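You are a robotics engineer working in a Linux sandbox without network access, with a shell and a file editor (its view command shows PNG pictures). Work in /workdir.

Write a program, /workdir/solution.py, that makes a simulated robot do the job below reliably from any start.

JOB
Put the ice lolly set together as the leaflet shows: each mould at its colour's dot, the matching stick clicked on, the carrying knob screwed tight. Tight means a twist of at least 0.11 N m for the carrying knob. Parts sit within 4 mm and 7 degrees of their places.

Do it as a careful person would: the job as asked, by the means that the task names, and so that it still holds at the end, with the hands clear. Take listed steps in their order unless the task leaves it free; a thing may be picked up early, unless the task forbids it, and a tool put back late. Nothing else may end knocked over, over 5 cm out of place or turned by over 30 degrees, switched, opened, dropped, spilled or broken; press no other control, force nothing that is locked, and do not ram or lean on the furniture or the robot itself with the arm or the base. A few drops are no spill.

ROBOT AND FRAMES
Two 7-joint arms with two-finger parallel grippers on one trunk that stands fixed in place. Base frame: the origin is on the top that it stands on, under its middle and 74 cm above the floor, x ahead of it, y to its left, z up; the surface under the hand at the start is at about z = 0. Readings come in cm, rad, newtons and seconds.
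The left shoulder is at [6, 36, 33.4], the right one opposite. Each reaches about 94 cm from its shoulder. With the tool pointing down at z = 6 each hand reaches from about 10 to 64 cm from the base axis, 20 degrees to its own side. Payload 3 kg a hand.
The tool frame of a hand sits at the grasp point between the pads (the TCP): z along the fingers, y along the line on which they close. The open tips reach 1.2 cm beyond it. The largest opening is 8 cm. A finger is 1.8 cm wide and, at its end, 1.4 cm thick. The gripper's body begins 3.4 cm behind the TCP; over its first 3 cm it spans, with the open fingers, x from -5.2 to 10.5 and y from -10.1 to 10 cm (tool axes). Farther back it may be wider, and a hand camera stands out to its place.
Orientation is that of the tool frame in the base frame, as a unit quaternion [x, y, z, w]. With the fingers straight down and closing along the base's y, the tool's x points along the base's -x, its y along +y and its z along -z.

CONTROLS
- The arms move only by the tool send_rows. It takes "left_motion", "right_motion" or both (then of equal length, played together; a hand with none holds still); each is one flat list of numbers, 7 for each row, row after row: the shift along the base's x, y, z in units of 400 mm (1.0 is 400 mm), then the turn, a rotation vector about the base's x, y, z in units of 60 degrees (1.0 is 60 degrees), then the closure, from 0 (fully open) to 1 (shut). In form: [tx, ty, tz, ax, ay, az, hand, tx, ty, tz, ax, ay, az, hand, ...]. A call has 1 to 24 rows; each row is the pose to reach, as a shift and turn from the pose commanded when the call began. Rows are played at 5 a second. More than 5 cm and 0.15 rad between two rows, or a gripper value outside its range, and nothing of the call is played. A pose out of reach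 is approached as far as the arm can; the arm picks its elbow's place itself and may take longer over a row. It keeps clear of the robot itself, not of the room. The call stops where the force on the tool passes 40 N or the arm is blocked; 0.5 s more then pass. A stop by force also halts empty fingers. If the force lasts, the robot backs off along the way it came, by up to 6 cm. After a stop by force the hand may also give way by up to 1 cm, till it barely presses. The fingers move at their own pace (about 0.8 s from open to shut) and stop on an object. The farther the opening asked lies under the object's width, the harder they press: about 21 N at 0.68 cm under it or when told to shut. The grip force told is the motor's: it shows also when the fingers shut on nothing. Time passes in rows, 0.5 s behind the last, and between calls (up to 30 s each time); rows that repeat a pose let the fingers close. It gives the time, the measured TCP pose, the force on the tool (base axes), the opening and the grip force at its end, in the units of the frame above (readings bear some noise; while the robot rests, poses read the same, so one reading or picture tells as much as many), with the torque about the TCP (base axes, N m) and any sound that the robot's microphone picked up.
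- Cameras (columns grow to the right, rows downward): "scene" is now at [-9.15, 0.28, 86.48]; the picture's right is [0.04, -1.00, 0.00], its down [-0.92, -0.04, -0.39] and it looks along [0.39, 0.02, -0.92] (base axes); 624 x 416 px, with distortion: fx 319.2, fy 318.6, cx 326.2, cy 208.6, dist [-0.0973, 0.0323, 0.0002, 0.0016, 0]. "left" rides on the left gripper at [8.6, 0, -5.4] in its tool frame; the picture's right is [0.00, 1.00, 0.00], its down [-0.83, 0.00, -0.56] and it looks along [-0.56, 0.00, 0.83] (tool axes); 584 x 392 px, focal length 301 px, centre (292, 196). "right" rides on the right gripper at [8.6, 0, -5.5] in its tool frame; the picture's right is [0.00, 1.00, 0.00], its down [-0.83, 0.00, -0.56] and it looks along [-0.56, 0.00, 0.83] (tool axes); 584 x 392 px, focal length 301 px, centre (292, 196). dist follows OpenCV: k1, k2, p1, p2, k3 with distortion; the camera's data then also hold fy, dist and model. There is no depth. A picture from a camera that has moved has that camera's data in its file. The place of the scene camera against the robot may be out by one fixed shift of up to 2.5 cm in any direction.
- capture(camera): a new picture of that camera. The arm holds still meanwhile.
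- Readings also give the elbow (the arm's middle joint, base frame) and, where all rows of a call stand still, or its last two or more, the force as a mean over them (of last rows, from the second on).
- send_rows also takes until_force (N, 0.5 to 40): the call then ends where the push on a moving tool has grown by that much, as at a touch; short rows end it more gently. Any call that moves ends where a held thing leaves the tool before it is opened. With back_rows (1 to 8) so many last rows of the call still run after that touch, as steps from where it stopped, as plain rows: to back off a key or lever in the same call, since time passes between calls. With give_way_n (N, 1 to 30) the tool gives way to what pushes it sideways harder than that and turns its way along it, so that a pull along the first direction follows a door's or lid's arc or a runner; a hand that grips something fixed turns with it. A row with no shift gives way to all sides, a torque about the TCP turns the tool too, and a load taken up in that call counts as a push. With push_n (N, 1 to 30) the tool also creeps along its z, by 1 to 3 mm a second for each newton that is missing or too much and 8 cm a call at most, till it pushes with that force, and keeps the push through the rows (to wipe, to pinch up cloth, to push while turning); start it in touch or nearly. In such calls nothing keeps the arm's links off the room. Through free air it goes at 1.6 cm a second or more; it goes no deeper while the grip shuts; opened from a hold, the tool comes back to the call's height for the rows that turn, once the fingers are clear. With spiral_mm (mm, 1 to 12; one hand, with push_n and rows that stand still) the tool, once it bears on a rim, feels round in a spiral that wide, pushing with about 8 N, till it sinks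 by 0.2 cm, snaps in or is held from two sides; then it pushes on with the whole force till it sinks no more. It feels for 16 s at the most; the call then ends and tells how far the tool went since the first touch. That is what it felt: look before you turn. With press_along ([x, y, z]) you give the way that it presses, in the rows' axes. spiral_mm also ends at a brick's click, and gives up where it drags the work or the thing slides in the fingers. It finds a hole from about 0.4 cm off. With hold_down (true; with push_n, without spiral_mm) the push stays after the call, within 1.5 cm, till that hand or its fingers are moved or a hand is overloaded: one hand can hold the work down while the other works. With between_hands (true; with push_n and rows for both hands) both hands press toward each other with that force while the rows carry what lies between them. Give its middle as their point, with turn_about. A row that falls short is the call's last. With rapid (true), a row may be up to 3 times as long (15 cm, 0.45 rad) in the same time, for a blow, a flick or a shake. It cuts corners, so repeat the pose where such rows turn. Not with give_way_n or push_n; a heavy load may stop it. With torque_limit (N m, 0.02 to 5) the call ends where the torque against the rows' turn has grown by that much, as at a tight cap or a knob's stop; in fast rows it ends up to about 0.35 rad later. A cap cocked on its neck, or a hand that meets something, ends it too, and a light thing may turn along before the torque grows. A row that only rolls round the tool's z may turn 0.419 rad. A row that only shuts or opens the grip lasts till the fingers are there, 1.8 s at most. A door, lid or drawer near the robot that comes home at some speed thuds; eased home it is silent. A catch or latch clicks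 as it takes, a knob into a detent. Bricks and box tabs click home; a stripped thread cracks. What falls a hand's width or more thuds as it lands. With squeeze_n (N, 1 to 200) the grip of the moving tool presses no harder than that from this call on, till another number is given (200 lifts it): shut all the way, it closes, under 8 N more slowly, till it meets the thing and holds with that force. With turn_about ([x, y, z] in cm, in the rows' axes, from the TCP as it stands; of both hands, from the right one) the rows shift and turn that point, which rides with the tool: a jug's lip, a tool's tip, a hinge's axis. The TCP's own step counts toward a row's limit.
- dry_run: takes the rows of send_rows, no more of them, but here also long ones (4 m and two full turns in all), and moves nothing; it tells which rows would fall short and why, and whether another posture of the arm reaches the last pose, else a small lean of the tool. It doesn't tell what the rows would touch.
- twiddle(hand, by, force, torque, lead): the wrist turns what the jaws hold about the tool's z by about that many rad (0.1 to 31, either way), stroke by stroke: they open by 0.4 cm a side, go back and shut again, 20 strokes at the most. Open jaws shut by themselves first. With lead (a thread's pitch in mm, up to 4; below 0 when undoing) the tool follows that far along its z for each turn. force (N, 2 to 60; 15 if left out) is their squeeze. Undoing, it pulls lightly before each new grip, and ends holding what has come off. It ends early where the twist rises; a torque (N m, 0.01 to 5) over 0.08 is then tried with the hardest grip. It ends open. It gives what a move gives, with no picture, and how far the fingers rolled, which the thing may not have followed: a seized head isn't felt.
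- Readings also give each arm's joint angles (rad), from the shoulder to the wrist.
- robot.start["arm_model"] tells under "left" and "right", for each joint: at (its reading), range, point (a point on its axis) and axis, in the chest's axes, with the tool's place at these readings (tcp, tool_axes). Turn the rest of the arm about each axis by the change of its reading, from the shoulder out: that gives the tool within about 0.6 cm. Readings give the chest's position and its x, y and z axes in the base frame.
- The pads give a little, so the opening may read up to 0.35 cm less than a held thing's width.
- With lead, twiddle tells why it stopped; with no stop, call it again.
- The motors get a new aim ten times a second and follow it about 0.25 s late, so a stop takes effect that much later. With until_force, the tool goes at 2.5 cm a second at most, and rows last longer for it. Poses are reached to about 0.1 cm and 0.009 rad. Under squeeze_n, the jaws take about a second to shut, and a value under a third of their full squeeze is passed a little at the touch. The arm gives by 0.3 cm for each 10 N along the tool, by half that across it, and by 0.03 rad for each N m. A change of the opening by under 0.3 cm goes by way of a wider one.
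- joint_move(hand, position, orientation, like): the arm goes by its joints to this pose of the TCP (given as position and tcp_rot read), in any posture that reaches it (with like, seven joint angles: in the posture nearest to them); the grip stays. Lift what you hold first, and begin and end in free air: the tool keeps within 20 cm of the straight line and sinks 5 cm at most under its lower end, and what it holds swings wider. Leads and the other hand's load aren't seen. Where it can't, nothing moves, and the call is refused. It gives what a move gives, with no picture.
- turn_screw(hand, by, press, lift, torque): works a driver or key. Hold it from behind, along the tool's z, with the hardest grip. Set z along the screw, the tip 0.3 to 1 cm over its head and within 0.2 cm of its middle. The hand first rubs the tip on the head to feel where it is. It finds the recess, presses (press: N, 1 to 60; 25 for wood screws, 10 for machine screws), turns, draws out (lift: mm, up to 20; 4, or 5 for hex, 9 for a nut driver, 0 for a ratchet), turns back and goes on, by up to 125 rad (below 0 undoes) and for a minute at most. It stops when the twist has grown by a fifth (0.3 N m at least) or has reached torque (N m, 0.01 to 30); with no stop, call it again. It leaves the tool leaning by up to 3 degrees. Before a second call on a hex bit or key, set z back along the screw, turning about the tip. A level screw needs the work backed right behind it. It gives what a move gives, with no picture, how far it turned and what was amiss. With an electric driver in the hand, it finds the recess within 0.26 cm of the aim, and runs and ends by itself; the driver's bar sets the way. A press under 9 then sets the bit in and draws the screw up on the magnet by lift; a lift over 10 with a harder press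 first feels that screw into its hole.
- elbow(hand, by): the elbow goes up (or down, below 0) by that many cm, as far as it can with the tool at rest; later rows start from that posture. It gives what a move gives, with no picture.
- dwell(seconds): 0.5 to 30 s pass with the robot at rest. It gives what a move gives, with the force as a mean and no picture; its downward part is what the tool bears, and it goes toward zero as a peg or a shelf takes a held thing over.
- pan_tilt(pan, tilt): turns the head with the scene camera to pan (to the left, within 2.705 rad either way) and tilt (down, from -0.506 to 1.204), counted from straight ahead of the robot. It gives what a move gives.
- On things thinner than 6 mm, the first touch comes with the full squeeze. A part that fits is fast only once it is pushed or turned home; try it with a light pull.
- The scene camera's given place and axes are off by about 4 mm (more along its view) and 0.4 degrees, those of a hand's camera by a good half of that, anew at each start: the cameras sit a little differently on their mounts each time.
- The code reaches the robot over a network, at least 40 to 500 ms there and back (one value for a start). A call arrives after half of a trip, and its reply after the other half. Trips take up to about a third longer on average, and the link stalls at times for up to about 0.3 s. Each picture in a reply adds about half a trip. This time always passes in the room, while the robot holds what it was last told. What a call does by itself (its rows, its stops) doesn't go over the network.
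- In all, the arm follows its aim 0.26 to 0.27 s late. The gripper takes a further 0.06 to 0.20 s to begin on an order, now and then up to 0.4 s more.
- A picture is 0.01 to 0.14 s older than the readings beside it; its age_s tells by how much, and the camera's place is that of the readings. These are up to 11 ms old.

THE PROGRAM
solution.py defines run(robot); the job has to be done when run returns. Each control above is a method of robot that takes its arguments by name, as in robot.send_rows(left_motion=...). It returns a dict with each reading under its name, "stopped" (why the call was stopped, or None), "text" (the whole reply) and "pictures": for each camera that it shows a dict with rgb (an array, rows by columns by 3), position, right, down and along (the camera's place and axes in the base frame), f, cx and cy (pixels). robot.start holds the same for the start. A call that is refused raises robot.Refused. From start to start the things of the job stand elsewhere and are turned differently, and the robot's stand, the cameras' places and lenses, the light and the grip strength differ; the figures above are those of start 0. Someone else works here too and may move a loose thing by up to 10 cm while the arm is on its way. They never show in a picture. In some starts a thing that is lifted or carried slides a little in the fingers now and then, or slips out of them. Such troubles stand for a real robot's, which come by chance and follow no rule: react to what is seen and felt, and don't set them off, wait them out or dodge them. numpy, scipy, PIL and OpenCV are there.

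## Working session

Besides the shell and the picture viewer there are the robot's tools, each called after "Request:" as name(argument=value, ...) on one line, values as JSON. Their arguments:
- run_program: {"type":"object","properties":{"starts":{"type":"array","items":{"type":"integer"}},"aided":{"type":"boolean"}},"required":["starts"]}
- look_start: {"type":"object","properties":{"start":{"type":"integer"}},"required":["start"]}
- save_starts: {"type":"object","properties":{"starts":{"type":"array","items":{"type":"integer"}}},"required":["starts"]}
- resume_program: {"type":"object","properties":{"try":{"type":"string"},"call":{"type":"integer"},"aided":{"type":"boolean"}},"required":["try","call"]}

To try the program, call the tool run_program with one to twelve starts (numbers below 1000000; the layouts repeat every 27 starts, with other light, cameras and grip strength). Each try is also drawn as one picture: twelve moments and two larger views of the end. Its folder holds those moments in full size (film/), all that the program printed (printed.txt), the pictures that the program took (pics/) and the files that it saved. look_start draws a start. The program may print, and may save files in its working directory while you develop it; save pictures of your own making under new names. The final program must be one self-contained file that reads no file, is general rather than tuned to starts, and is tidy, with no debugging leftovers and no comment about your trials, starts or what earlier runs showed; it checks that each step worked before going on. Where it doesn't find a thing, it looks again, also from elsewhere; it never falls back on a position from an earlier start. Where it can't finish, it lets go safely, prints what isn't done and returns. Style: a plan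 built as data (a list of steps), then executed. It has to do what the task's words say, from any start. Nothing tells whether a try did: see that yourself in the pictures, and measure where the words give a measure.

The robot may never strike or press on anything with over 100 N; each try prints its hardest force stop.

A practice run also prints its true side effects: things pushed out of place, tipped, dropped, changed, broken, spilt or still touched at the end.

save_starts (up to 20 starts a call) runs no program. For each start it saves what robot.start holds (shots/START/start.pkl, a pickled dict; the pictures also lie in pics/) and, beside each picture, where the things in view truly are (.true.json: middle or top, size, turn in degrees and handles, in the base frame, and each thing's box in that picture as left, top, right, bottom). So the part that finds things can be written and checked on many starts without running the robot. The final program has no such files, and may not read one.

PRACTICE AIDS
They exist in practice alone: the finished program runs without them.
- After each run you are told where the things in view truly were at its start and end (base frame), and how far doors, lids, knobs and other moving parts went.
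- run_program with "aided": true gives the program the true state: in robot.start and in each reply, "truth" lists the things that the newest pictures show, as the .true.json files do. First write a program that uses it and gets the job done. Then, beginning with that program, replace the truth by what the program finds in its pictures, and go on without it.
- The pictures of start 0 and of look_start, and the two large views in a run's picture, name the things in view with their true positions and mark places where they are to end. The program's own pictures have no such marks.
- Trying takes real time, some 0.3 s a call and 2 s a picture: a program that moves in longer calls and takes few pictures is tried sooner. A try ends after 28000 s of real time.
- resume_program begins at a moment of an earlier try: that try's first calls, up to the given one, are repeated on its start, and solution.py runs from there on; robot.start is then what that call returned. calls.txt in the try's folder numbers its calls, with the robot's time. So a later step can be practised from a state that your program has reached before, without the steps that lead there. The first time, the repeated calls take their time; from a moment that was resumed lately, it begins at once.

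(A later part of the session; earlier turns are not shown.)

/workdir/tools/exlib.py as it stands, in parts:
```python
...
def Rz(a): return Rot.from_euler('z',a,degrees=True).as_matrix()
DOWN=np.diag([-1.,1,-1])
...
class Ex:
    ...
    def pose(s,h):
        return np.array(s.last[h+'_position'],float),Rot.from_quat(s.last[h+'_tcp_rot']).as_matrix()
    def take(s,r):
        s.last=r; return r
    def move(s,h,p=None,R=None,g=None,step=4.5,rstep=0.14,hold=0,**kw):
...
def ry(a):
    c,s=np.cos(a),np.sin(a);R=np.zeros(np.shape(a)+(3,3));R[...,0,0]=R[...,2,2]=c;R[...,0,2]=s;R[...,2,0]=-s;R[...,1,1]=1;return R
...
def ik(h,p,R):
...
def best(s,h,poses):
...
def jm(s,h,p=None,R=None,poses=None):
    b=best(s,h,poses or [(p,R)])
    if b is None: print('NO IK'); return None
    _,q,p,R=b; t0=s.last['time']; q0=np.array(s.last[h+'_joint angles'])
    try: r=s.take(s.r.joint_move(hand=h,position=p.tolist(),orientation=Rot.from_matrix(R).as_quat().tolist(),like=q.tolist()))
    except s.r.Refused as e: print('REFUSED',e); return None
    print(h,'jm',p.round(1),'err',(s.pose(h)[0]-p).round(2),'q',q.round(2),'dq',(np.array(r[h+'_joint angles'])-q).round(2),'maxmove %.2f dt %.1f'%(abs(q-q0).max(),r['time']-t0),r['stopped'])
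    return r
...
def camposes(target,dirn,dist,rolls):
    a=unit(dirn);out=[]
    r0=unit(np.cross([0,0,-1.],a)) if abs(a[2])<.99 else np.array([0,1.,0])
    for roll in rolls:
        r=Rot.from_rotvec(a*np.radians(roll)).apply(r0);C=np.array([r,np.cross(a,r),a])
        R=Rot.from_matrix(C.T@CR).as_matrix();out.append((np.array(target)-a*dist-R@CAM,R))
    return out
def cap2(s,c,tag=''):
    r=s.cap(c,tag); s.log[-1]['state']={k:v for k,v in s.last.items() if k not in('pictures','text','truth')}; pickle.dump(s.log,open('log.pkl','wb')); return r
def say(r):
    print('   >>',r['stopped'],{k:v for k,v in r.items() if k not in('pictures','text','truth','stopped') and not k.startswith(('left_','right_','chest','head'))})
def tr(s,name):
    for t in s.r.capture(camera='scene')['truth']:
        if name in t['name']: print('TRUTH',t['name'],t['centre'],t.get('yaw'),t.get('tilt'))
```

Request:
run_program(starts=[0], aided=true)

```text
start 0: the program ran to its end; ended at 83 s after 66 calls; force stops 0; side effects: none; picture: runs/004_start0/film.png
truly, at the start (base frame, cm): lolly rack middle [32.5, 6.2, 3.2], turned 73.0 degrees; red lolly mould middle [33.8, 33.6, 4.5], turned -86.0 degrees; orange lolly mould middle [40.7, 41.9, 4.5], turned -86.0 degrees; yellow lolly mould middle [34.3, 25.8, 4.5], turned -86.0 degrees; green lolly mould middle [41.8, 26.4, 4.5], turned -86.0 degrees; blue lolly mould middle [35.5, 52.8, 4.0], turned 26.0 degrees; purple lolly mould middle [41.2, 34.1, 4.5], turned -86.0 degrees; red lolly stick middle [43.6, -50.2, 1.9], turned -127.0 degrees; orange lolly stick middle [19.4, -39.7, 3.0], turned 179.0 degrees; yellow lolly stick middle [38.5, -21.5, 5.9], turned -90.0 degrees; green lolly stick middle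 [22.7, -28.2, 3.0], turned 89.0 degrees; blue lolly stick middle [38.5, -13.7, 5.9], turned -90.0 degrees; purple lolly stick middle [15.1, -24.8, 3.0], turned 28.0 degrees; carrying knob middle [20.6, 36.4, 5.2], turned -113.0 degrees; orange t-shirt middle [61.8, -35.3, 3.6]; lolly leaflet middle [59.6, 11.9, 13.3], turned -89.0 degrees
truly, at the end (base frame, cm): lolly rack middle [32.5, 6.2, 3.2], turned 73.0 degrees; red lolly mould middle [33.7, 33.6, 4.5], turned -86.0 degrees; orange lolly mould middle [40.6, 41.9, 4.5], turned -86.0 degrees; yellow lolly mould middle [31.3, 14.2, 4.5], turned -107.0 degrees; green lolly mould middle [41.8, 26.4, 4.5], turned -86.0 degrees; blue lolly mould middle [35.5, 52.8, 4.0], turned 26.0 degrees; purple lolly mould middle [41.2, 34.1, 4.5], turned -86.0 degrees; red lolly stick middle [43.6, -50.2, 1.9], turned -127.0 degrees; orange lolly stick middle [19.4, -39.7, 3.0], turned 179.0 degrees; yellow lolly stick middle [31.4, 14.3, 9.0], turned -107.0 degrees; green lolly stick middle [22.7, -28.2, 3.0], turned 89.0 degrees; blue lolly stick middle [38.5, -13.7, 5.9], turned -90.0 degrees; purple lolly stick middle [15.1, -24.8, 3.0], turned 28.0 degrees; carrying knob middle [20.6, 36.4, 5.2], turned -113.0 degrees; drying stand middle [34.4, -21.5, 3.4], turned -90.0 degrees; mould block middle [33.7, 33.6, 1.1], turned -86.0 degrees
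t joints allow a turn about the tool's z of": [2.793, -4.189], 'stopped in row 7 (right hand)': "the force on the tool changed by as much as was asked; the commanded pose now lies on the row's line, as far along as the tool got"}
cap 16 right touch
right move [31.35 14.08 12.85] -> [31.4  14.05 12.99] rerr 0.004 F [-0.7, -0.3, 0.3] open 1.17 None [] t 68.0
   >> None {'time': 68.0, "right joints allow a turn about the tool's z of": [2.793, -4.189]}
right move [31.35 14.08 12.87] -> [31.27 14.1  12.85] rerr 0.006 F [-0.5, -1.9, 0.3] open 1.17 None [] t 69.2
   >> None {'time': 69.2, "right joints allow a turn about the tool's z of": [2.793, -4.189]}
right move [31.35 14.08 12.73] -> [31.3  14.06 12.82] rerr 0.004 F [-0.8, -2.1, 2.2] open 1.17 None [] t 70.6
   >> None {'time': 70.6, "right joints allow a turn about the tool's z of": [2.793, -4.189]}
right move [31.35 14.08 12.7 ] -> [31.33 14.07 12.8 ] rerr 0.003 F [-1.8, -1.5, 5.3] open 1.17 None [] t 71.9
   >> None {'time': 71.9, "right joints allow a turn about the tool's z of": [2.793, -4.189]}
right move [31.35 14.08 12.68] -> [31.37 14.19 12.65] rerr 0.009 F [0.4, -2.9, 4.3] open 1.17 None [] t 73.1
   >> None {'time': 73.1, "right joints allow a turn about the tool's z of": [2.793, -4.189]}
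right move [31.35 14.08 12.53] -> [31.38 14.18 12.63] rerr 0.004 F [-0.3, -1.3, 6.1] open 1.17 None [] t 74.3
   >> None {'time': 74.3, "right joints allow a turn about the tool's z of": [2.793, -4.189]}
right move [31.35 14.08 12.51] -> [31.41 14.09 12.54] rerr 0.007 F [-0.7, -0.1, 5.6] open 1.17 None [] t 75.6
   >> None {'time': 75.6, "right joints allow a turn about the tool's z of": [2.793, -4.189]}
right move [31.35 14.08 12.42] -> [31.35 14.15 12.37] rerr 0.006 F [-0.6, 0.9, 6.1] open 1.17 None [] t 76.8
   >> None {'time': 76.8, "right joints allow a turn about the tool's z of": [2.793, -4.189]}
cap 17 right pressed
right move [31.35 14.15 12.37] -> [31.36 14.15 12.38] rerr 0.000 F [0.2, 0.0, -0.7] open 3.94 None [] t 78.7
right move [31.35 14.08 22.  ] -> [31.07 14.02 22.02] rerr 0.004 F [0.8, -0.9, -0.2] open 3.94 None [] t 80.2
cap 18 right after
TRUTH yellow lolly mould [31.3, 14.2, 4.5] -107.0 0
TRUTH yellow lolly stick [31.4, 14.3, 9.0] -107.0 1
TRUTH lolly rack [32.5, 6.2, 3.2] 73.0 0
right jm [ 40. -25.  30.] err [ 0.01 -0.03  0.02] q [ 0.37 -0.56 -0.05  2.7  -0.03  1.    0.34] dq [ 0.03 -0.   -0.03 -0.   -0.02  0.    0.01] maxmove 0.74 dt 2.6 None
real 143.61093926429749
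0 0 0 0 0 0 0 0 0 0 0 0
```

```bash
cd /workdir; cut -c1-260 runs/004_start0/printed.txt | grep -v '^cap' | head -48; cat > tools/showlog.py <<'E'
import sys,pickle,cv2,numpy as np
L=pickle.load(open(sys.argv[1]+'/log.pkl','rb')); cols=int(sys.argv[3]); sc=float(sys.argv[4])
idx=[int(a) for a in sys.argv[5:]] or range(len(L)); ims=[]
for i in idx:
    im=cv2.resize(L[i]['pic']['rgb'][:392,:584,::-1],None,fx=sc,fy=sc,interpolation=cv2.INTER_CUBIC); cv2.putText(im,f"{i} {L[i]['cam']} {L[i]['tag']}",(3,14),0,.5,(0,255,255)); ims.append(im)
while len(ims)%cols: ims.append(ims[0]*0)
cv2.imwrite(sys.argv[2],np.vstack([np.hstack(ims[k:k+cols]) for k in range(0,len(ims),cols)]))
E
python3 tools/showlog.py runs/004_start0 view/a.png 3 1.1 0 1 2 3 4 5 6 8 11 12 13 14
```

```text
right jm [ 40. -25.  30.] err [-0.02  0.01  0.02] q [ 0.29 -0.56  0.03  2.7   0.02  1.    0.3 ] dq [-0.02 -0.    0.02  0.    0.01 -0.   -0.01] maxmove 0.66 dt 1.9 None
left jm [34.3 25.8 16. ] err [ 0.01  0.04 -0.05] q [ 1.23 -0.74 -1.13  2.95 -0.97  0.83 -0.5 ] dq [-0.02  0.03  0.03  0.    0.03 -0.03 -0.03] maxmove 1.21 dt 2.8 None
left move [34.31 25.84 15.95] -> [34.32 25.85 15.95] rerr 0.001 F [0.9, 0.0, -1.1] open 5.19 None [] t 6.3
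left move [34.3 25.8  7.3] -> [34.25 25.8   7.38] rerr 0.008 F [0.3, -0.7, -0.4] open 5.19 None [] t 8.6
left move [34.25 25.8   7.38] -> [34.23 25.81  7.37] rerr 0.000 F [-0.5, 1.0, 0.6] open 2.51 None [] t 10.0
21.0
   >> None {'time': 10.0, "left joints allow a turn about the tool's z of": [0.0, -4.014]}
left move [34.3 25.8 18. ] -> [34.28 25.58 17.9 ] rerr 0.005 F [-0.4, -0.2, -0.1] open 2.51 None [] t 12.0
left jm [36.  8. 26.] err [0.   0.02 0.  ] q [ 0.96 -0.32 -0.22  2.61 -0.09  0.85  0.82] dq [-0.04 -0.    0.04  0.    0.02 -0.01 -0.02] maxmove 1.43 dt 2.9 None
REFUSED it found no way there; nothing moved
left jm [36.  8. 26.] err [-0.02  0.01 -0.02] q [ 0.88 -0.32 -0.13  2.61 -0.05  0.85 -0.78] dq [-0.02  0.    0.02  0.    0.01 -0.    0.  ] maxmove 1.58 dt 3.3 None
REFUSED it found no way there; nothing moved
left jm [36.  8. 26.] err [ 0.    0.01 -0.05] q [ 0.72 -0.32  0.03  2.61  0.01  0.85  0.74] dq [-0.05 -0.    0.05  0.    0.02 -0.   -0.02] maxmove 1.52 dt 3.3 None
left jm [36.  8. 26.] err [ 0.02  0.05 -0.05] q [-0.11 -0.47  0.86  2.59  0.45  0.92  1.98] dq [-0.02 -0.01  0.02 -0.    0.02  0.   -0.02] maxmove 1.26 dt 2.7 None
right jm [ 40. -25.  30.] err [0.03 0.   0.02] q [ 0.29 -0.56  0.03  2.7   0.02  1.    0.3 ] dq [-0.02  0.    0.02  0.    0.01 -0.   -0.01] maxmove 0.02 dt 1.2 None
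left jm [31.4 14.1 15. ] err [ 0.03 -0.01  0.05] q [ 0.57 -0.26  0.17  2.93  0.1   0.48 -1.22] dq [-0.03 -0.    0.03 -0.    0.02  0.   -0.01] maxmove 3.19 dt 5.1 None
left move [31.35 14.08 13.5 ] -> [31.3  14.05 13.37] rerr 0.004 F [-0.6, -1.0, -0.6] open 2.51 None [] t 31.6
left move [31.35 14.08  6.  ] -> [31.28 14.14  7.34] rerr 0.004 F [-1.4, -0.2, 0.1] open 2.53 stopped in row 8 (left hand): the force on the tool changed by as much as was asked; the commanded pose now lies on the row's line, as far along as the tool got [] t 
   >> stopped in row 8 (left hand): the force on the tool changed by as much as was asked; the commanded pose now lies on the row's line, as far along as the tool got {'time': 35.1, "left joints allow a turn about the tool's z of": [2.618, -3.316], 'stopped in
left move [31.28 14.14  7.34] -> [31.28 14.15  7.34] rerr 0.000 F [0.1, -0.1, 0.2] open 5.19 None [] t 36.8
left move [31.35 14.08 18.  ] -> [31.3  14.17 18.03] rerr 0.006 F [-1.2, -1.1, -0.7] open 5.19 None [] t 38.2
TRUTH yellow lolly mould [31.3, 14.2, 4.5] -107.0 0
TRUTH lolly rack [32.5, 6.2, 3.2] 73.0 0
left jm [36. 25. 30.] err [-0.03  0.   -0.04] q [ 0.2  -0.71  0.15  2.8   0.11  1.05  0.26] dq [-0. -0.  0.  0.  0. -0.  0.] maxmove 1.51 dt 3.4 None
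real 57.569169998168945
right jm [ 38.5 -21.5  17. ] err [-0.01  0.02 -0.04] q [ 0.45 -0.27 -0.03  2.86 -0.02  0.55 -1.14] dq [ 0.04  0.   -0.05 -0.   -0.02  0.    0.01] maxmove 1.43 dt 2.8 None
right move [ 38.49 -21.48  16.96] -> [ 38.49 -21.49  16.96] rerr 0.001 F [-0.5, -0.6, 1.2] open 4.03 None [] t 45.8
right move [ 38.5 -21.5   9.2] -> [ 38.42 -21.6    9.27] rerr 0.005 F [0.0, -0.2, 0.0] open 4.03 None [] t 47.5
right move [ 38.42 -21.6    9.27] -> [ 38.42 -21.6    9.28] rerr 0.000 F [-1.3, 0.9, 1.0] open 1.17 None [] t 48.7
21.0
right move [ 38.5 -21.5  20. ] -> [ 38.69 -21.18  19.91] rerr 0.005 F [0.3, 0.2, -0.4] open 1.17 None [] t 50.1
right jm [36. -8. 26.] err [ 0.02 -0.01 -0.01] q [ 0.59 -0.32  0.16  2.61  0.07  0.85  0.7 ] dq [-0.01 -0.    0.01  0.    0.   -0.   -0.01] maxmove 1.83 dt 3.5 None
REFUSED it found no way there; nothing moved
right jm [36. -8. 26.] err [ 0.04  0.   -0.01] q [ 0.75 -0.32  0.    2.61  0.    0.85 -0.82] dq [-0.01 -0.    0.01 -0.    0.01 -0.   -0.  ] maxmove 1.51 dt 3.3 None
right jm [36. -8. 26.] err [ 0.    0.02 -0.05] q [ 0.67 -0.32  0.08  2.61  0.03  0.85 -0.06] dq [-0.05 -0.    0.05  0.    0.02 -0.   -0.02] maxmove 0.76 dt 2.0 None
left jm [36. 40. 30.] err [ 0.03  0.03 -0.01] q [-0.08 -0.78 -0.05  2.84 -0.04  1.07 -0.1 ] dq [ 0.    0.   -0.01  0.    0.   -0.   -0.  ] maxmove 0.36 dt 1.6 None
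right jm [31.4 14.1 19. ] err [-0.05  0.07  0.03] q [ 0.97  0.23  0.14  2.17 -0.05  0.75 -0.14] dq [-0.01  0.    0.01 -0.    0.    0.   -0.  ] maxmove 0.55 dt 1.8 None
right move [31.35 14.08 18.  ] -> [31.41 14.11 18.08] rerr 0.006 F [-0.8, 0.0, -0.8] open 1.17 None [] t 63.4
right move [31.35 14.08  9.  ] -> [31.43 13.95 12.97] rerr 0.006 F [0.6, 0.0, 0.1] open 1.17 stopped in row 7 (right hand): the force on the tool changed by as much as was asked; the commanded pose now lies on the row's line, as far along as the tool got [] t 
   >> stopped in row 7 (right hand): the force on the tool changed by as much as was asked; the commanded pose now lies on the row's line, as far along as the tool got {'time': 66.5, "right joints allow a turn about the tool's z of": [2.793, -4.189], 'stopped 
right move [31.35 14.08 12.85] -> [31.4  14.05 12.99] rerr 0.004 F [-0.7, -0.3, 0.3] open 1.17 None [] t 68.0
   >> None {'time': 68.0, "right joints allow a turn about the tool's z of": [2.793, -4.189]}
right move [31.35 14.08 12.87] -> [31.27 14.1  12.85] rerr 0.006 F [-0.5, -1.9, 0.3] open 1.17 None [] t 69.2
   >> None {'time': 69.2, "right joints allow a turn about the tool's z of": [2.793, -4.189]}
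right move [31.35 14.08 12.73] -> [31.3  14.06 12.82] rerr 0.004 F [-0.8, -2.1, 2.2] open 1.17 None [] t 70.6
   >> None {'time': 70.6, "right joints allow a turn about the tool's z of": [2.793, -4.189]}
right move [31.35 14.08 12.7 ] -> [31.33 14.07 12.8 ] rerr 0.003 F [-1.8, -1.5, 5.3] open 1.17 None [] t 71.9
   >> None {'time': 71.9, "right joints allow a turn about the tool's z of": [2.793, -4.189]}
```

View /workdir/view/a.png

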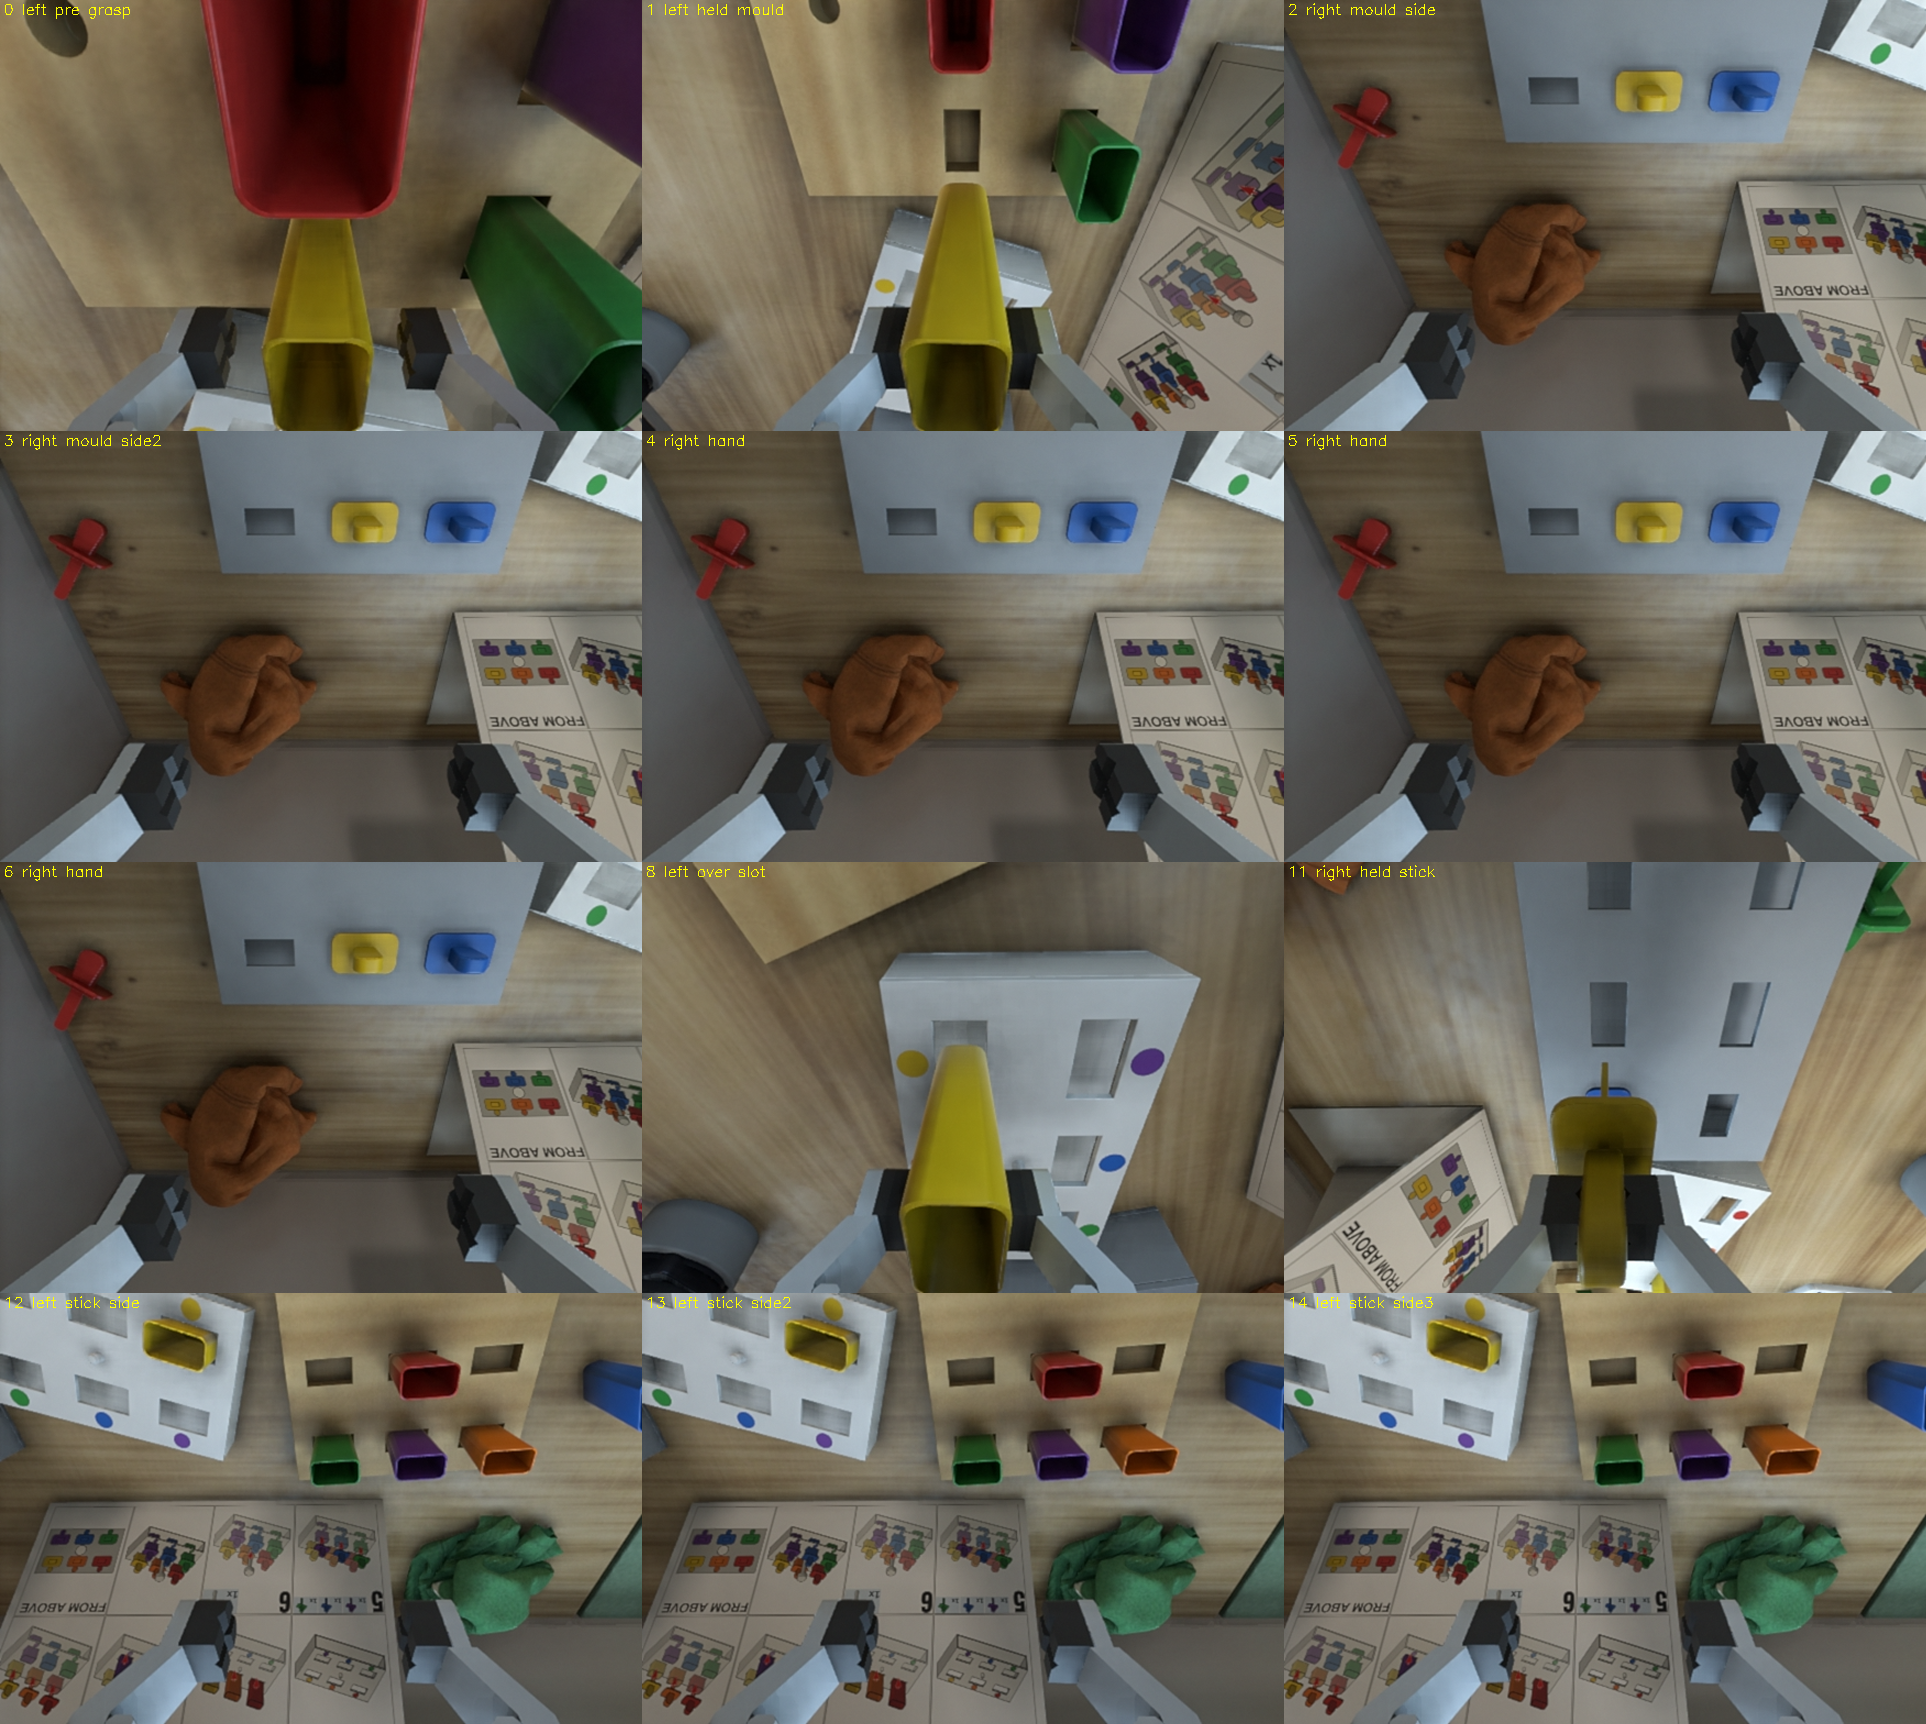

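```bash
cd /workdir; cat tools/exlib.py > solution.py; cat >> solution.py <<'E'
def run(robot):
    e=Ex(robot); t00=time.time(); print('start',t00)
    T={t['name']:t for t in robot.start['truth']}
    first=T['lolly rack']['centre'][0]>30
    rk=T['lolly rack']; rack=np.array(rk['centre'])*[1,1,0]; RK=Rz(rk['yaw'])
    jm(e,'right',[40,-25,32],DOWN)
    def gr(h,p,yaw):
        jm(e,h,poses=[(p,Rz(yaw+k)@DOWN) for k in (0,180)]); return e.pose(h)[1]
    m=T['yellow lolly mould']; c=np.array(m['centre'])*[1,1,0]
    Rg=gr('left',c+[0,0,15],m['yaw'])
    e.move('left',g=0.45,hold=0)
    e.move('left',c+[0,0,7.3],Rg,step=2,hold=1)
    r=e.move('left',g=1)
    e.move('left',c+[0,0,18],Rg,hold=1)
    if first:
        jm(e,'left',[36,12,30],DOWN); cap2(e,'left','own')
        jm(e,'right',poses=camposes([36,12,28],[0,1,0],19,[180])); cap2(e,'right','mould side')
        jm(e,'left',[36,12,30],Rz(-90)@DOWN); cap2(e,'right','mould side2')
        jm(e,'right',poses=camposes([36,12,38],[0,1,0],32,[180])); cap2(e,'right','hand')
        jm(e,'left',[36,12,30],Rz(0)@DOWN); cap2(e,'right','hand')
        jm(e,'left',[36,12,30],Rz(90)@DOWN); cap2(e,'right','hand')
        jm(e,'right',[40,-25,32],DOWN)
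    slot=rack+RK@[7.2,3.4,0]
    Ri=gr('left',slot+[0,0,15],rk['yaw'])
    r=e.move('left',slot+[0,0,6],Ri,step=1,until_force=4)
    e.move('left',g=0.45)
    e.move('left',slot+[0,0,18],Ri,hold=1)
    jm(e,'left',[36,30,32],DOWN)
    m=T['yellow lolly stick']; c=np.array(m['centre'])*[1,1,0]
    Rg=gr('right',c+[0,0,17],m['yaw']); e.move('right',g=0.5)
    e.move('right',c+[0,0,9.2],Rg,step=2,hold=1)
    r=e.move('right',g=1)
    e.move('right',c+[0,0,20],Rg,hold=1)
    if not first:
        jm(e,'right',[36,-12,30],DOWN); cap2(e,'right','own')
        jm(e,'left',poses=camposes([36,-12,27],[0,-1,0],17,[180])); cap2(e,'left','stick side')
        jm(e,'right',[36,-12,30],Rz(90)@DOWN); cap2(e,'left','stick side2')
        jm(e,'right',[36,-12,30],Rz(45)@DOWN); cap2(e,'left','stick side3')
        jm(e,'left',[36,35,32],DOWN)
    Ri=gr('right',slot+[0,0,18.5],rk['yaw'])
    r=e.move('right',slot+[0,0,13.6],Ri,step=1,hold=1)
    if first:
      for k in range(12):
        p,_=e.pose('right'); r=e.move('right',[slot[0],slot[1],p[2]-0.3],Ri,hold=1); say(r)
        if abs(r['right_wrist_force'][2])>22: break
    else:
        r=e.move('right',slot+[0,0,9],Ri,step=0.6,until_force=18); say(r)
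    p,_=e.pose('right'); r=e.move('right',p+[0,0,1.],Ri,hold=1);say(r); cap2(e,'right','pulled')
    r=e.move('right',p+[0,0,0.],Ri,until_force=5)
    e.move('right',g=0.5)
    e.move('right',slot+[0,0,22],Ri,hold=1); cap2(e,'right','after'); tr(e,'yellow'); tr(e,'rack')
    jm(e,'right',[40,-25,32],DOWN)
    k=np.array(T['carrying knob']['centre'])*[1,1,0]
    for lean in (0,10,20):
        poses=[(k+[0,0,10.2],Rz(a)@ry(np.radians(lean))@DOWN) for a in range(0,360,15)]
        print(lean,[len(ik('left',p,R)) for p,R in poses])
    poses=[(k+[0,0,10.2],Rz(a)@DOWN) for a in range(0,360,15)]
    b=best(e,'left',poses)
    if b is None: return
    Rg=b[3]; jm(e,'left',k+[0,0,16],Rg); e.move('left',g=.3)
    e.move('left',k+[0,0,10.2],Rg,step=2,hold=1); e.move('left',g=1); e.move('left',k+[0,0,20],Rg,hold=1); cap2(e,'left','own knob')
    if first:
        jm(e,'left',[36,12,30],DOWN)
        jm(e,'right',poses=camposes([36,12,26],[0,1,0],17,[180])); cap2(e,'right','knob side')
        jm(e,'right',[40,-25,32],DOWN)
    Ri=DOWN
    jm(e,'left',rack+[0,0,18],Ri); cap2(e,'left','over stud')
    r=e.move('left',rack+[0,0,13],Ri,step=.7,until_force=4); say(r); cap2(e,'left','on stud')
    for i in range(2):
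        r=e.take(robot.twiddle(hand='left',by=12,force=15,torque=0.16,lead=1.5)); say(r); print(r['left_position'],r['left_wrist_torque'],r['left_opening'])
    tr(e,'knob'); tr(e,'rack')
    print('end',time.time())
E
```

```text
(no output)
```

Request:
run_program(starts=[13,15], aided=true)

```text
start 13: the program ran to its end; ended at 91 s after 69 calls; force stops 0; side effects: none; picture: runs/005_start13/film.png
truly, at the start (base frame, cm): lolly rack middle [33.0, 3.5, 3.2], turned -163.0 degrees; red lolly mould middle [34.5, 28.5, 4.5], turned -90.0 degrees; orange lolly mould middle [37.2, 43.0, 4.0], turned 107.0 degrees; yellow lolly mould middle [34.5, 20.7, 4.5], turned -90.0 degrees; green lolly mould middle [42.0, 20.7, 4.5], turned -90.0 degrees; blue lolly mould middle [34.5, 36.3, 4.5], turned -90.0 degrees; purple lolly mould middle [42.0, 28.5, 4.5], turned -90.0 degrees; red lolly stick middle [32.9, -53.9, 1.9], turned -171.0 degrees; orange lolly stick middle [19.8, -33.6, 2.2], turned -32.0 degrees; yellow lolly stick middle [39.3, -21.7, 5.9], turned -92.0 degrees; green lolly stick middle [20.2, -21.1, 3.0], turned 80.0 degrees; blue lolly stick middle [39.6, -13.9, 5.9], turned -92.0 degrees; purple lolly stick middle [20.9, -26.4, 2.2], turned -96.0 degrees; carrying knob middle [27.0, 28.5, 5.7], turned 90.0 degrees; orange t-shirt middle [61.8, -40.3, 3.6]; green t-shirt middle [61.2, 41.7, 3.2]
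truly, at the end (base frame, cm): lolly rack middle [33.0, 3.4, 3.2], turned -163.0 degrees; red lolly mould middle [34.5, 28.5, 4.5], turned -90.0 degrees; orange lolly mould middle [37.2, 43.0, 4.0], turned 107.0 degrees; yellow lolly mould middle [27.2, -1.9, 4.5], turned 17.0 degrees; green lolly mould middle [42.0, 20.7, 4.5], turned -90.0 degrees; blue lolly mould middle [34.5, 36.3, 4.5], turned -90.0 degrees; purple lolly mould middle [42.0, 28.5, 4.5], turned -90.0 degrees; red lolly stick middle [32.9, -53.9, 1.9], turned -171.0 degrees; orange lolly stick middle [19.8, -33.6, 2.2], turned -32.0 degrees; yellow lolly stick middle [27.3, -1.8, 7.6], turned 17.0 degrees; green lolly stick middle [20.2, -21.1, 3.0], turned 80.0 degrees; blue lolly stick middle [39.6, -13.9, 5.9], turned -92.0 degrees; purple lolly stick middle [20.9, -26.4, 2.2], turned -96.0 degrees; carrying knob middle [27.0, 28.5, 5.7], turned 90.0 degrees; drying stand middle [35.3, -21.6, 3.4], turned -92.0 degrees; mould block middle [34.5, 28.5, 1.1], turned -90.0 degrees
 far along as the tool got [] t 65.8
right move [27.2  -1.8  10.78] -> [27.18 -1.8  10.69] rerr 0.000 F [-1.0, 0.1, -0.4] open 3.97 None [] t 67.0
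right move [27.11 -1.86 22.  ] -> [27.05 -1.77 22.12] rerr 0.010 F [-0.5, -0.1, 0.3] open 3.97 None [] t 68.4
cap 7 right after
TRUTH yellow lolly mould [27.2, -1.9, 4.5] 17.0 0
TRUTH yellow lolly stick [27.3, -1.8, 7.6] 17.0 0
TRUTH lolly rack [33.0, 3.4, 3.2] -163.0 0
right jm [ 40. -25.  32.] err [-0.02 -0.05  0.03] q [ 0.13 -0.59  0.17  2.67  0.11  1.06  0.22] dq [ 0. -0. -0.  0. -0. -0. -0.] maxmove 2.66 dt 4.6 None
0 [54, 64, 74, 74, 74, 74, 74, 74, 72, 76, 72, 76, 72, 74, 70, 58, 44, 44, 56, 68, 76, 60, 50, 38]
10 [0, 0, 16, 34, 51, 66, 85, 90, 78, 60, 53, 61, 53, 68, 67, 60, 46, 36, 28, 18, 1, 0, 0, 0]
20 [18, 8, 0, 0, 18, 54, 88, 76, 40, 0, 0, 0, 0, 28, 44, 53, 46, 19, 0, 0, 2, 16, 20, 24]
NO IK
left move [36.01 30.01 31.98] -> [36.01 30.01 31.98] rerr 0.000 F [-0.2, 0.1, 1.1] open 5.63 None [] t 74.2
left move [27.  28.5 10.2] -> [30.5  29.24 18.75] rerr 0.926 F [0.0, 0.0, -0.4] open 5.63 None [] t 77.0
left move [30.5  29.24 18.75] -> [30.5  29.26 18.73] rerr 0.002 F [-1.3, -0.4, 0.3] open 0.0 None [] t 78.4
left move [27.  28.5 20. ] -> [30.5  29.26 18.73] rerr 0.926 F [0.1, -0.5, 0.3] open 0.0 None [] t 79.2
cap 8 left own knob
left jm [36. 12. 30.] err [ 0.03 -0.03 -0.01] q [ 0.04 -0.56  0.61  2.62  0.37  1.03  0.38] dq [ 0.02  0.01 -0.01 -0.   -0.01 -0.    0.01] maxmove 0.93 dt 2.4 None
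REFUSED it found no way there; nothing moved
cap 9 right knob side
right jm [ 40. -25.  32.] err [-0.01 -0.03  0.02] q [ 0.21 -0.59  0.1   2.67  0.06  1.06  0.26] dq [-0.02 -0.    0.02  0.    0.01 -0.   -0.01] maxmove 0.08 dt 1.0 None
left jm [33.   3.5 18. ] err [-0.03  0.02 -0.04] q [ 0.48 -0.11  0.41  2.64  0.08  0.6   0.82] dq [-0.01  0.    0.01  0.    0.    0.   -0.  ] maxmove 0.45 dt 1.5 None
cap 10 left over stud
left move [33.   3.5 13. ] -> [33.04  3.4  12.99] rerr 0.006 F [-0.3, 0.3, 0.4] open 0.0 None [] t 86.8
   >> None {'time': 86.8, "left joints allow a turn about the tool's z of": [4.538, -1.047]}
cap 11 left on stud
   >> the jaws are shut, and hold nothing {'time': 89.0, 'fingers rolled': 0.0, 'strokes': 0}
[33.02, 3.39, 12.99] [0.02, 0.0, -0.04] 0.0
   >> the jaws are shut, and hold nothing {'time': 91.0, 'fingers rolled': 0.0, 'strokes': 0}
[33.02, 3.39, 12.99] [0.01, -0.01, -0.01] 0.0
TRUTH carrying knob [27.0, 28.5, 5.7] 90.0 0
TRUTH lolly rack [33.0, 3.4, 3.2] -163.0 0
end 1797876156.6483955

start 15: the program ran to its end; ended at 91 s after 50 calls; force stops 1, the hardest at 42 N; side effects: none; picture: runs/005_start15/film.png
truly, at the start (base frame, cm): lolly rack middle [24.6, 0.4, 3.2], turned -47.0 degrees; red lolly mould middle [32.8, 30.0, 4.5], turned -100.0 degrees; orange lolly mould middle [41.6, 36.3, 4.5], turned -100.0 degrees; yellow lolly mould middle [31.4, 22.4, 4.5], turned -100.0 degrees; green lolly mould middle [43.0, 7.1, 4.0], turned 26.0 degrees; blue lolly mould middle [34.3, 37.7, 4.5], turned -100.0 degrees; purple lolly mould middle [40.2, 28.7, 4.5], turned -100.0 degrees; red lolly stick middle [41.9, -38.2, 5.9], turned -94.0 degrees; orange lolly stick middle [33.9, -37.7, 5.9], turned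 -94.0 degrees; yellow lolly stick middle [42.3, -30.4, 5.9], turned -94.0 degrees; green lolly stick middle [34.8, -22.1, 5.9], turned -94.0 degrees; blue lolly stick middle [48.2, -7.9, 2.9], turned 5.0 degrees; purple lolly stick middle [34.3, -29.9, 5.9], turned -94.0 degrees; carrying knob middle [25.5, 31.4, 5.7], turned 80.0 degrees; lolly leaflet middle [61.5, 6.9, 13.3], turned -89.0 degrees; orange t-shirt middle [61.8, -40.3, 3.6]
truly, at the end (base frame, cm): lolly rack middle [24.6, 0.4, 3.2], turned -47.0 degrees; yellow lolly mould middle [31.5, 22.3, 4.5], turned -100.0 degrees; green lolly mould middle [43.0, 7.1, 4.0], turned 26.0 degrees; blue lolly mould middle [34.3, 37.7, 4.5], turned -100.0 degrees; purple lolly mould middle [40.2, 28.7, 4.5], turned -100.0 degrees; red lolly stick middle [41.9, -38.2, 5.9], turned -94.0 degrees; orange lolly stick middle [33.9, -37.7, 5.9], turned -94.0 degrees; yellow lolly stick middle [32.8, -3.7, 5.1], turned 133.0 degrees; green lolly stick middle [34.8, -22.1, 5.9], turned -94.0 degrees; blue lolly stick middle [48.2, -7.9, 2.9], turned 5.0 degrees; purple lolly stick middle [34.3, -29.9, 5.9], turned -94.0 degrees; carrying knob middle [25.5, 31.4, 5.7], turned 80.0 degrees; drying stand middle [38.3, -30.1, 3.4], turned -94.0 degrees; mould block middle [32.8, 30.0, 1.1], turned -100.0 degrees; lolly leaflet middle [61.5, 6.9, 13.3], turned -89.0 degrees; orange t-shirt middle [61.8, -40.3, 3.6]
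[-0.2, 0.1, -0.4] open 1.14 None [] t 58.5
   >> None {'time': 58.5, "right joints allow a turn about the tool's z of": [4.189, -2.967], 'stops so far': '1, the hardest at 42 N'}
cap 4 right pulled
right move [32.03 -2.7   8.86] -> [31.93 -2.79  8.83] rerr 0.000 F [-0.3, 0.0, 0.2] open 1.14 None [] t 60.5
right move [31.93 -2.79  8.83] -> [31.93 -2.78  8.84] rerr 0.000 F [0.2, -0.2, -0.4] open 4.04 None [] t 62.0
right move [32.   -2.55 22.  ] -> [32.21 -2.44 22.15] rerr 0.002 F [0.5, -0.1, 0.8] open 4.04 None [] t 63.8
cap 5 right after
TRUTH yellow lolly mould [31.5, 22.3, 4.5] -100.0 0
TRUTH yellow lolly stick [32.8, -3.7, 5.1] 133.0 11
TRUTH lolly rack [24.6, 0.4, 3.2] -47.0 0
right jm [ 40. -25.  32.] err [0.02 0.   0.02] q [ 0.21 -0.59  0.1   2.67  0.06  1.06  0.26] dq [-0.01 -0.    0.01  0.    0.01 -0.   -0.01] maxmove 1.68 dt 5.3 None
0 [50, 62, 76, 82, 84, 82, 84, 82, 84, 82, 82, 82, 82, 82, 80, 68, 54, 48, 58, 74, 82, 78, 64, 50]
10 [2, 12, 24, 41, 53, 67, 75, 62, 46, 30, 16, 8, 14, 22, 36, 44, 40, 54, 46, 36, 27, 6, 4, 0]
20 [0, 0, 0, 0, 10, 45, 76, 54, 10, 0, 0, 0, 0, 0, 0, 24, 46, 39, 15, 0, 0, 0, 0, 0]
NO IK
left move [35.99 35.01 32.  ] -> [35.99 35.01 32.  ] rerr 0.002 F [0.4, -0.3, 1.5] open 5.53 None [] t 70.8
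left move [25.5 31.4 10.2] -> [30.84 33.15 21.03] rerr 1.036 F [-0.5, 0.2, -0.6] open 5.53 None [] t 73.5
left move [30.84 33.15 21.03] -> [30.82 33.17 21.06] rerr 0.000 F [0.2, 0.0, -0.3] open 0.0 None [] t 75.2
left move [25.5 31.4 20. ] -> [30.82 33.17 21.06] rerr 1.036 F [0.4, 0.1, 0.9] open 0.0 None [] t 76.4
cap 6 left own knob
left jm [24.6  0.4 18. ] err [ 0.   -0.01  0.03] q [ 1.32 -0.17 -0.24  2.71 -0.07  0.59  1.14] dq [-0.03  0.    0.03  0.    0.01 -0.   -0.01] maxmove 1.31 dt 3.7 None
cap 7 left over stud
left move [24.6  0.4 13. ] -> [24.68  0.42 13.02] rerr 0.007 F [-0.3, 0.0, 0.6] open 0.0 None [] t 83.8
   >> None {'time': 83.8, "left joints allow a turn about the tool's z of": [4.712, -0.873], 'stops so far': '1, the hardest at 42 N'}
cap 8 left on stud
   >> the jaws are shut, and hold nothing {'time': 86.9, 'stops so far': '1, the hardest at 42 N', 'fingers rolled': 0.0, 'strokes': 0}
[24.66, 0.42, 13.02] [0.0, 0.0, 0.02] 0.0
   >> the jaws are shut, and hold nothing {'time': 89.4, 'stops so far': '1, the hardest at 42 N', 'fingers rolled': 0.0, 'strokes': 0}
[24.66, 0.42, 13.02] [-0.01, 0.03, -0.01] 0.0
TRUTH carrying knob [25.5, 31.4, 5.7] 80.0 0
TRUTH lolly rack [24.6, 0.4, 3.2] -47.0 0
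end 1797876129.7931228
```

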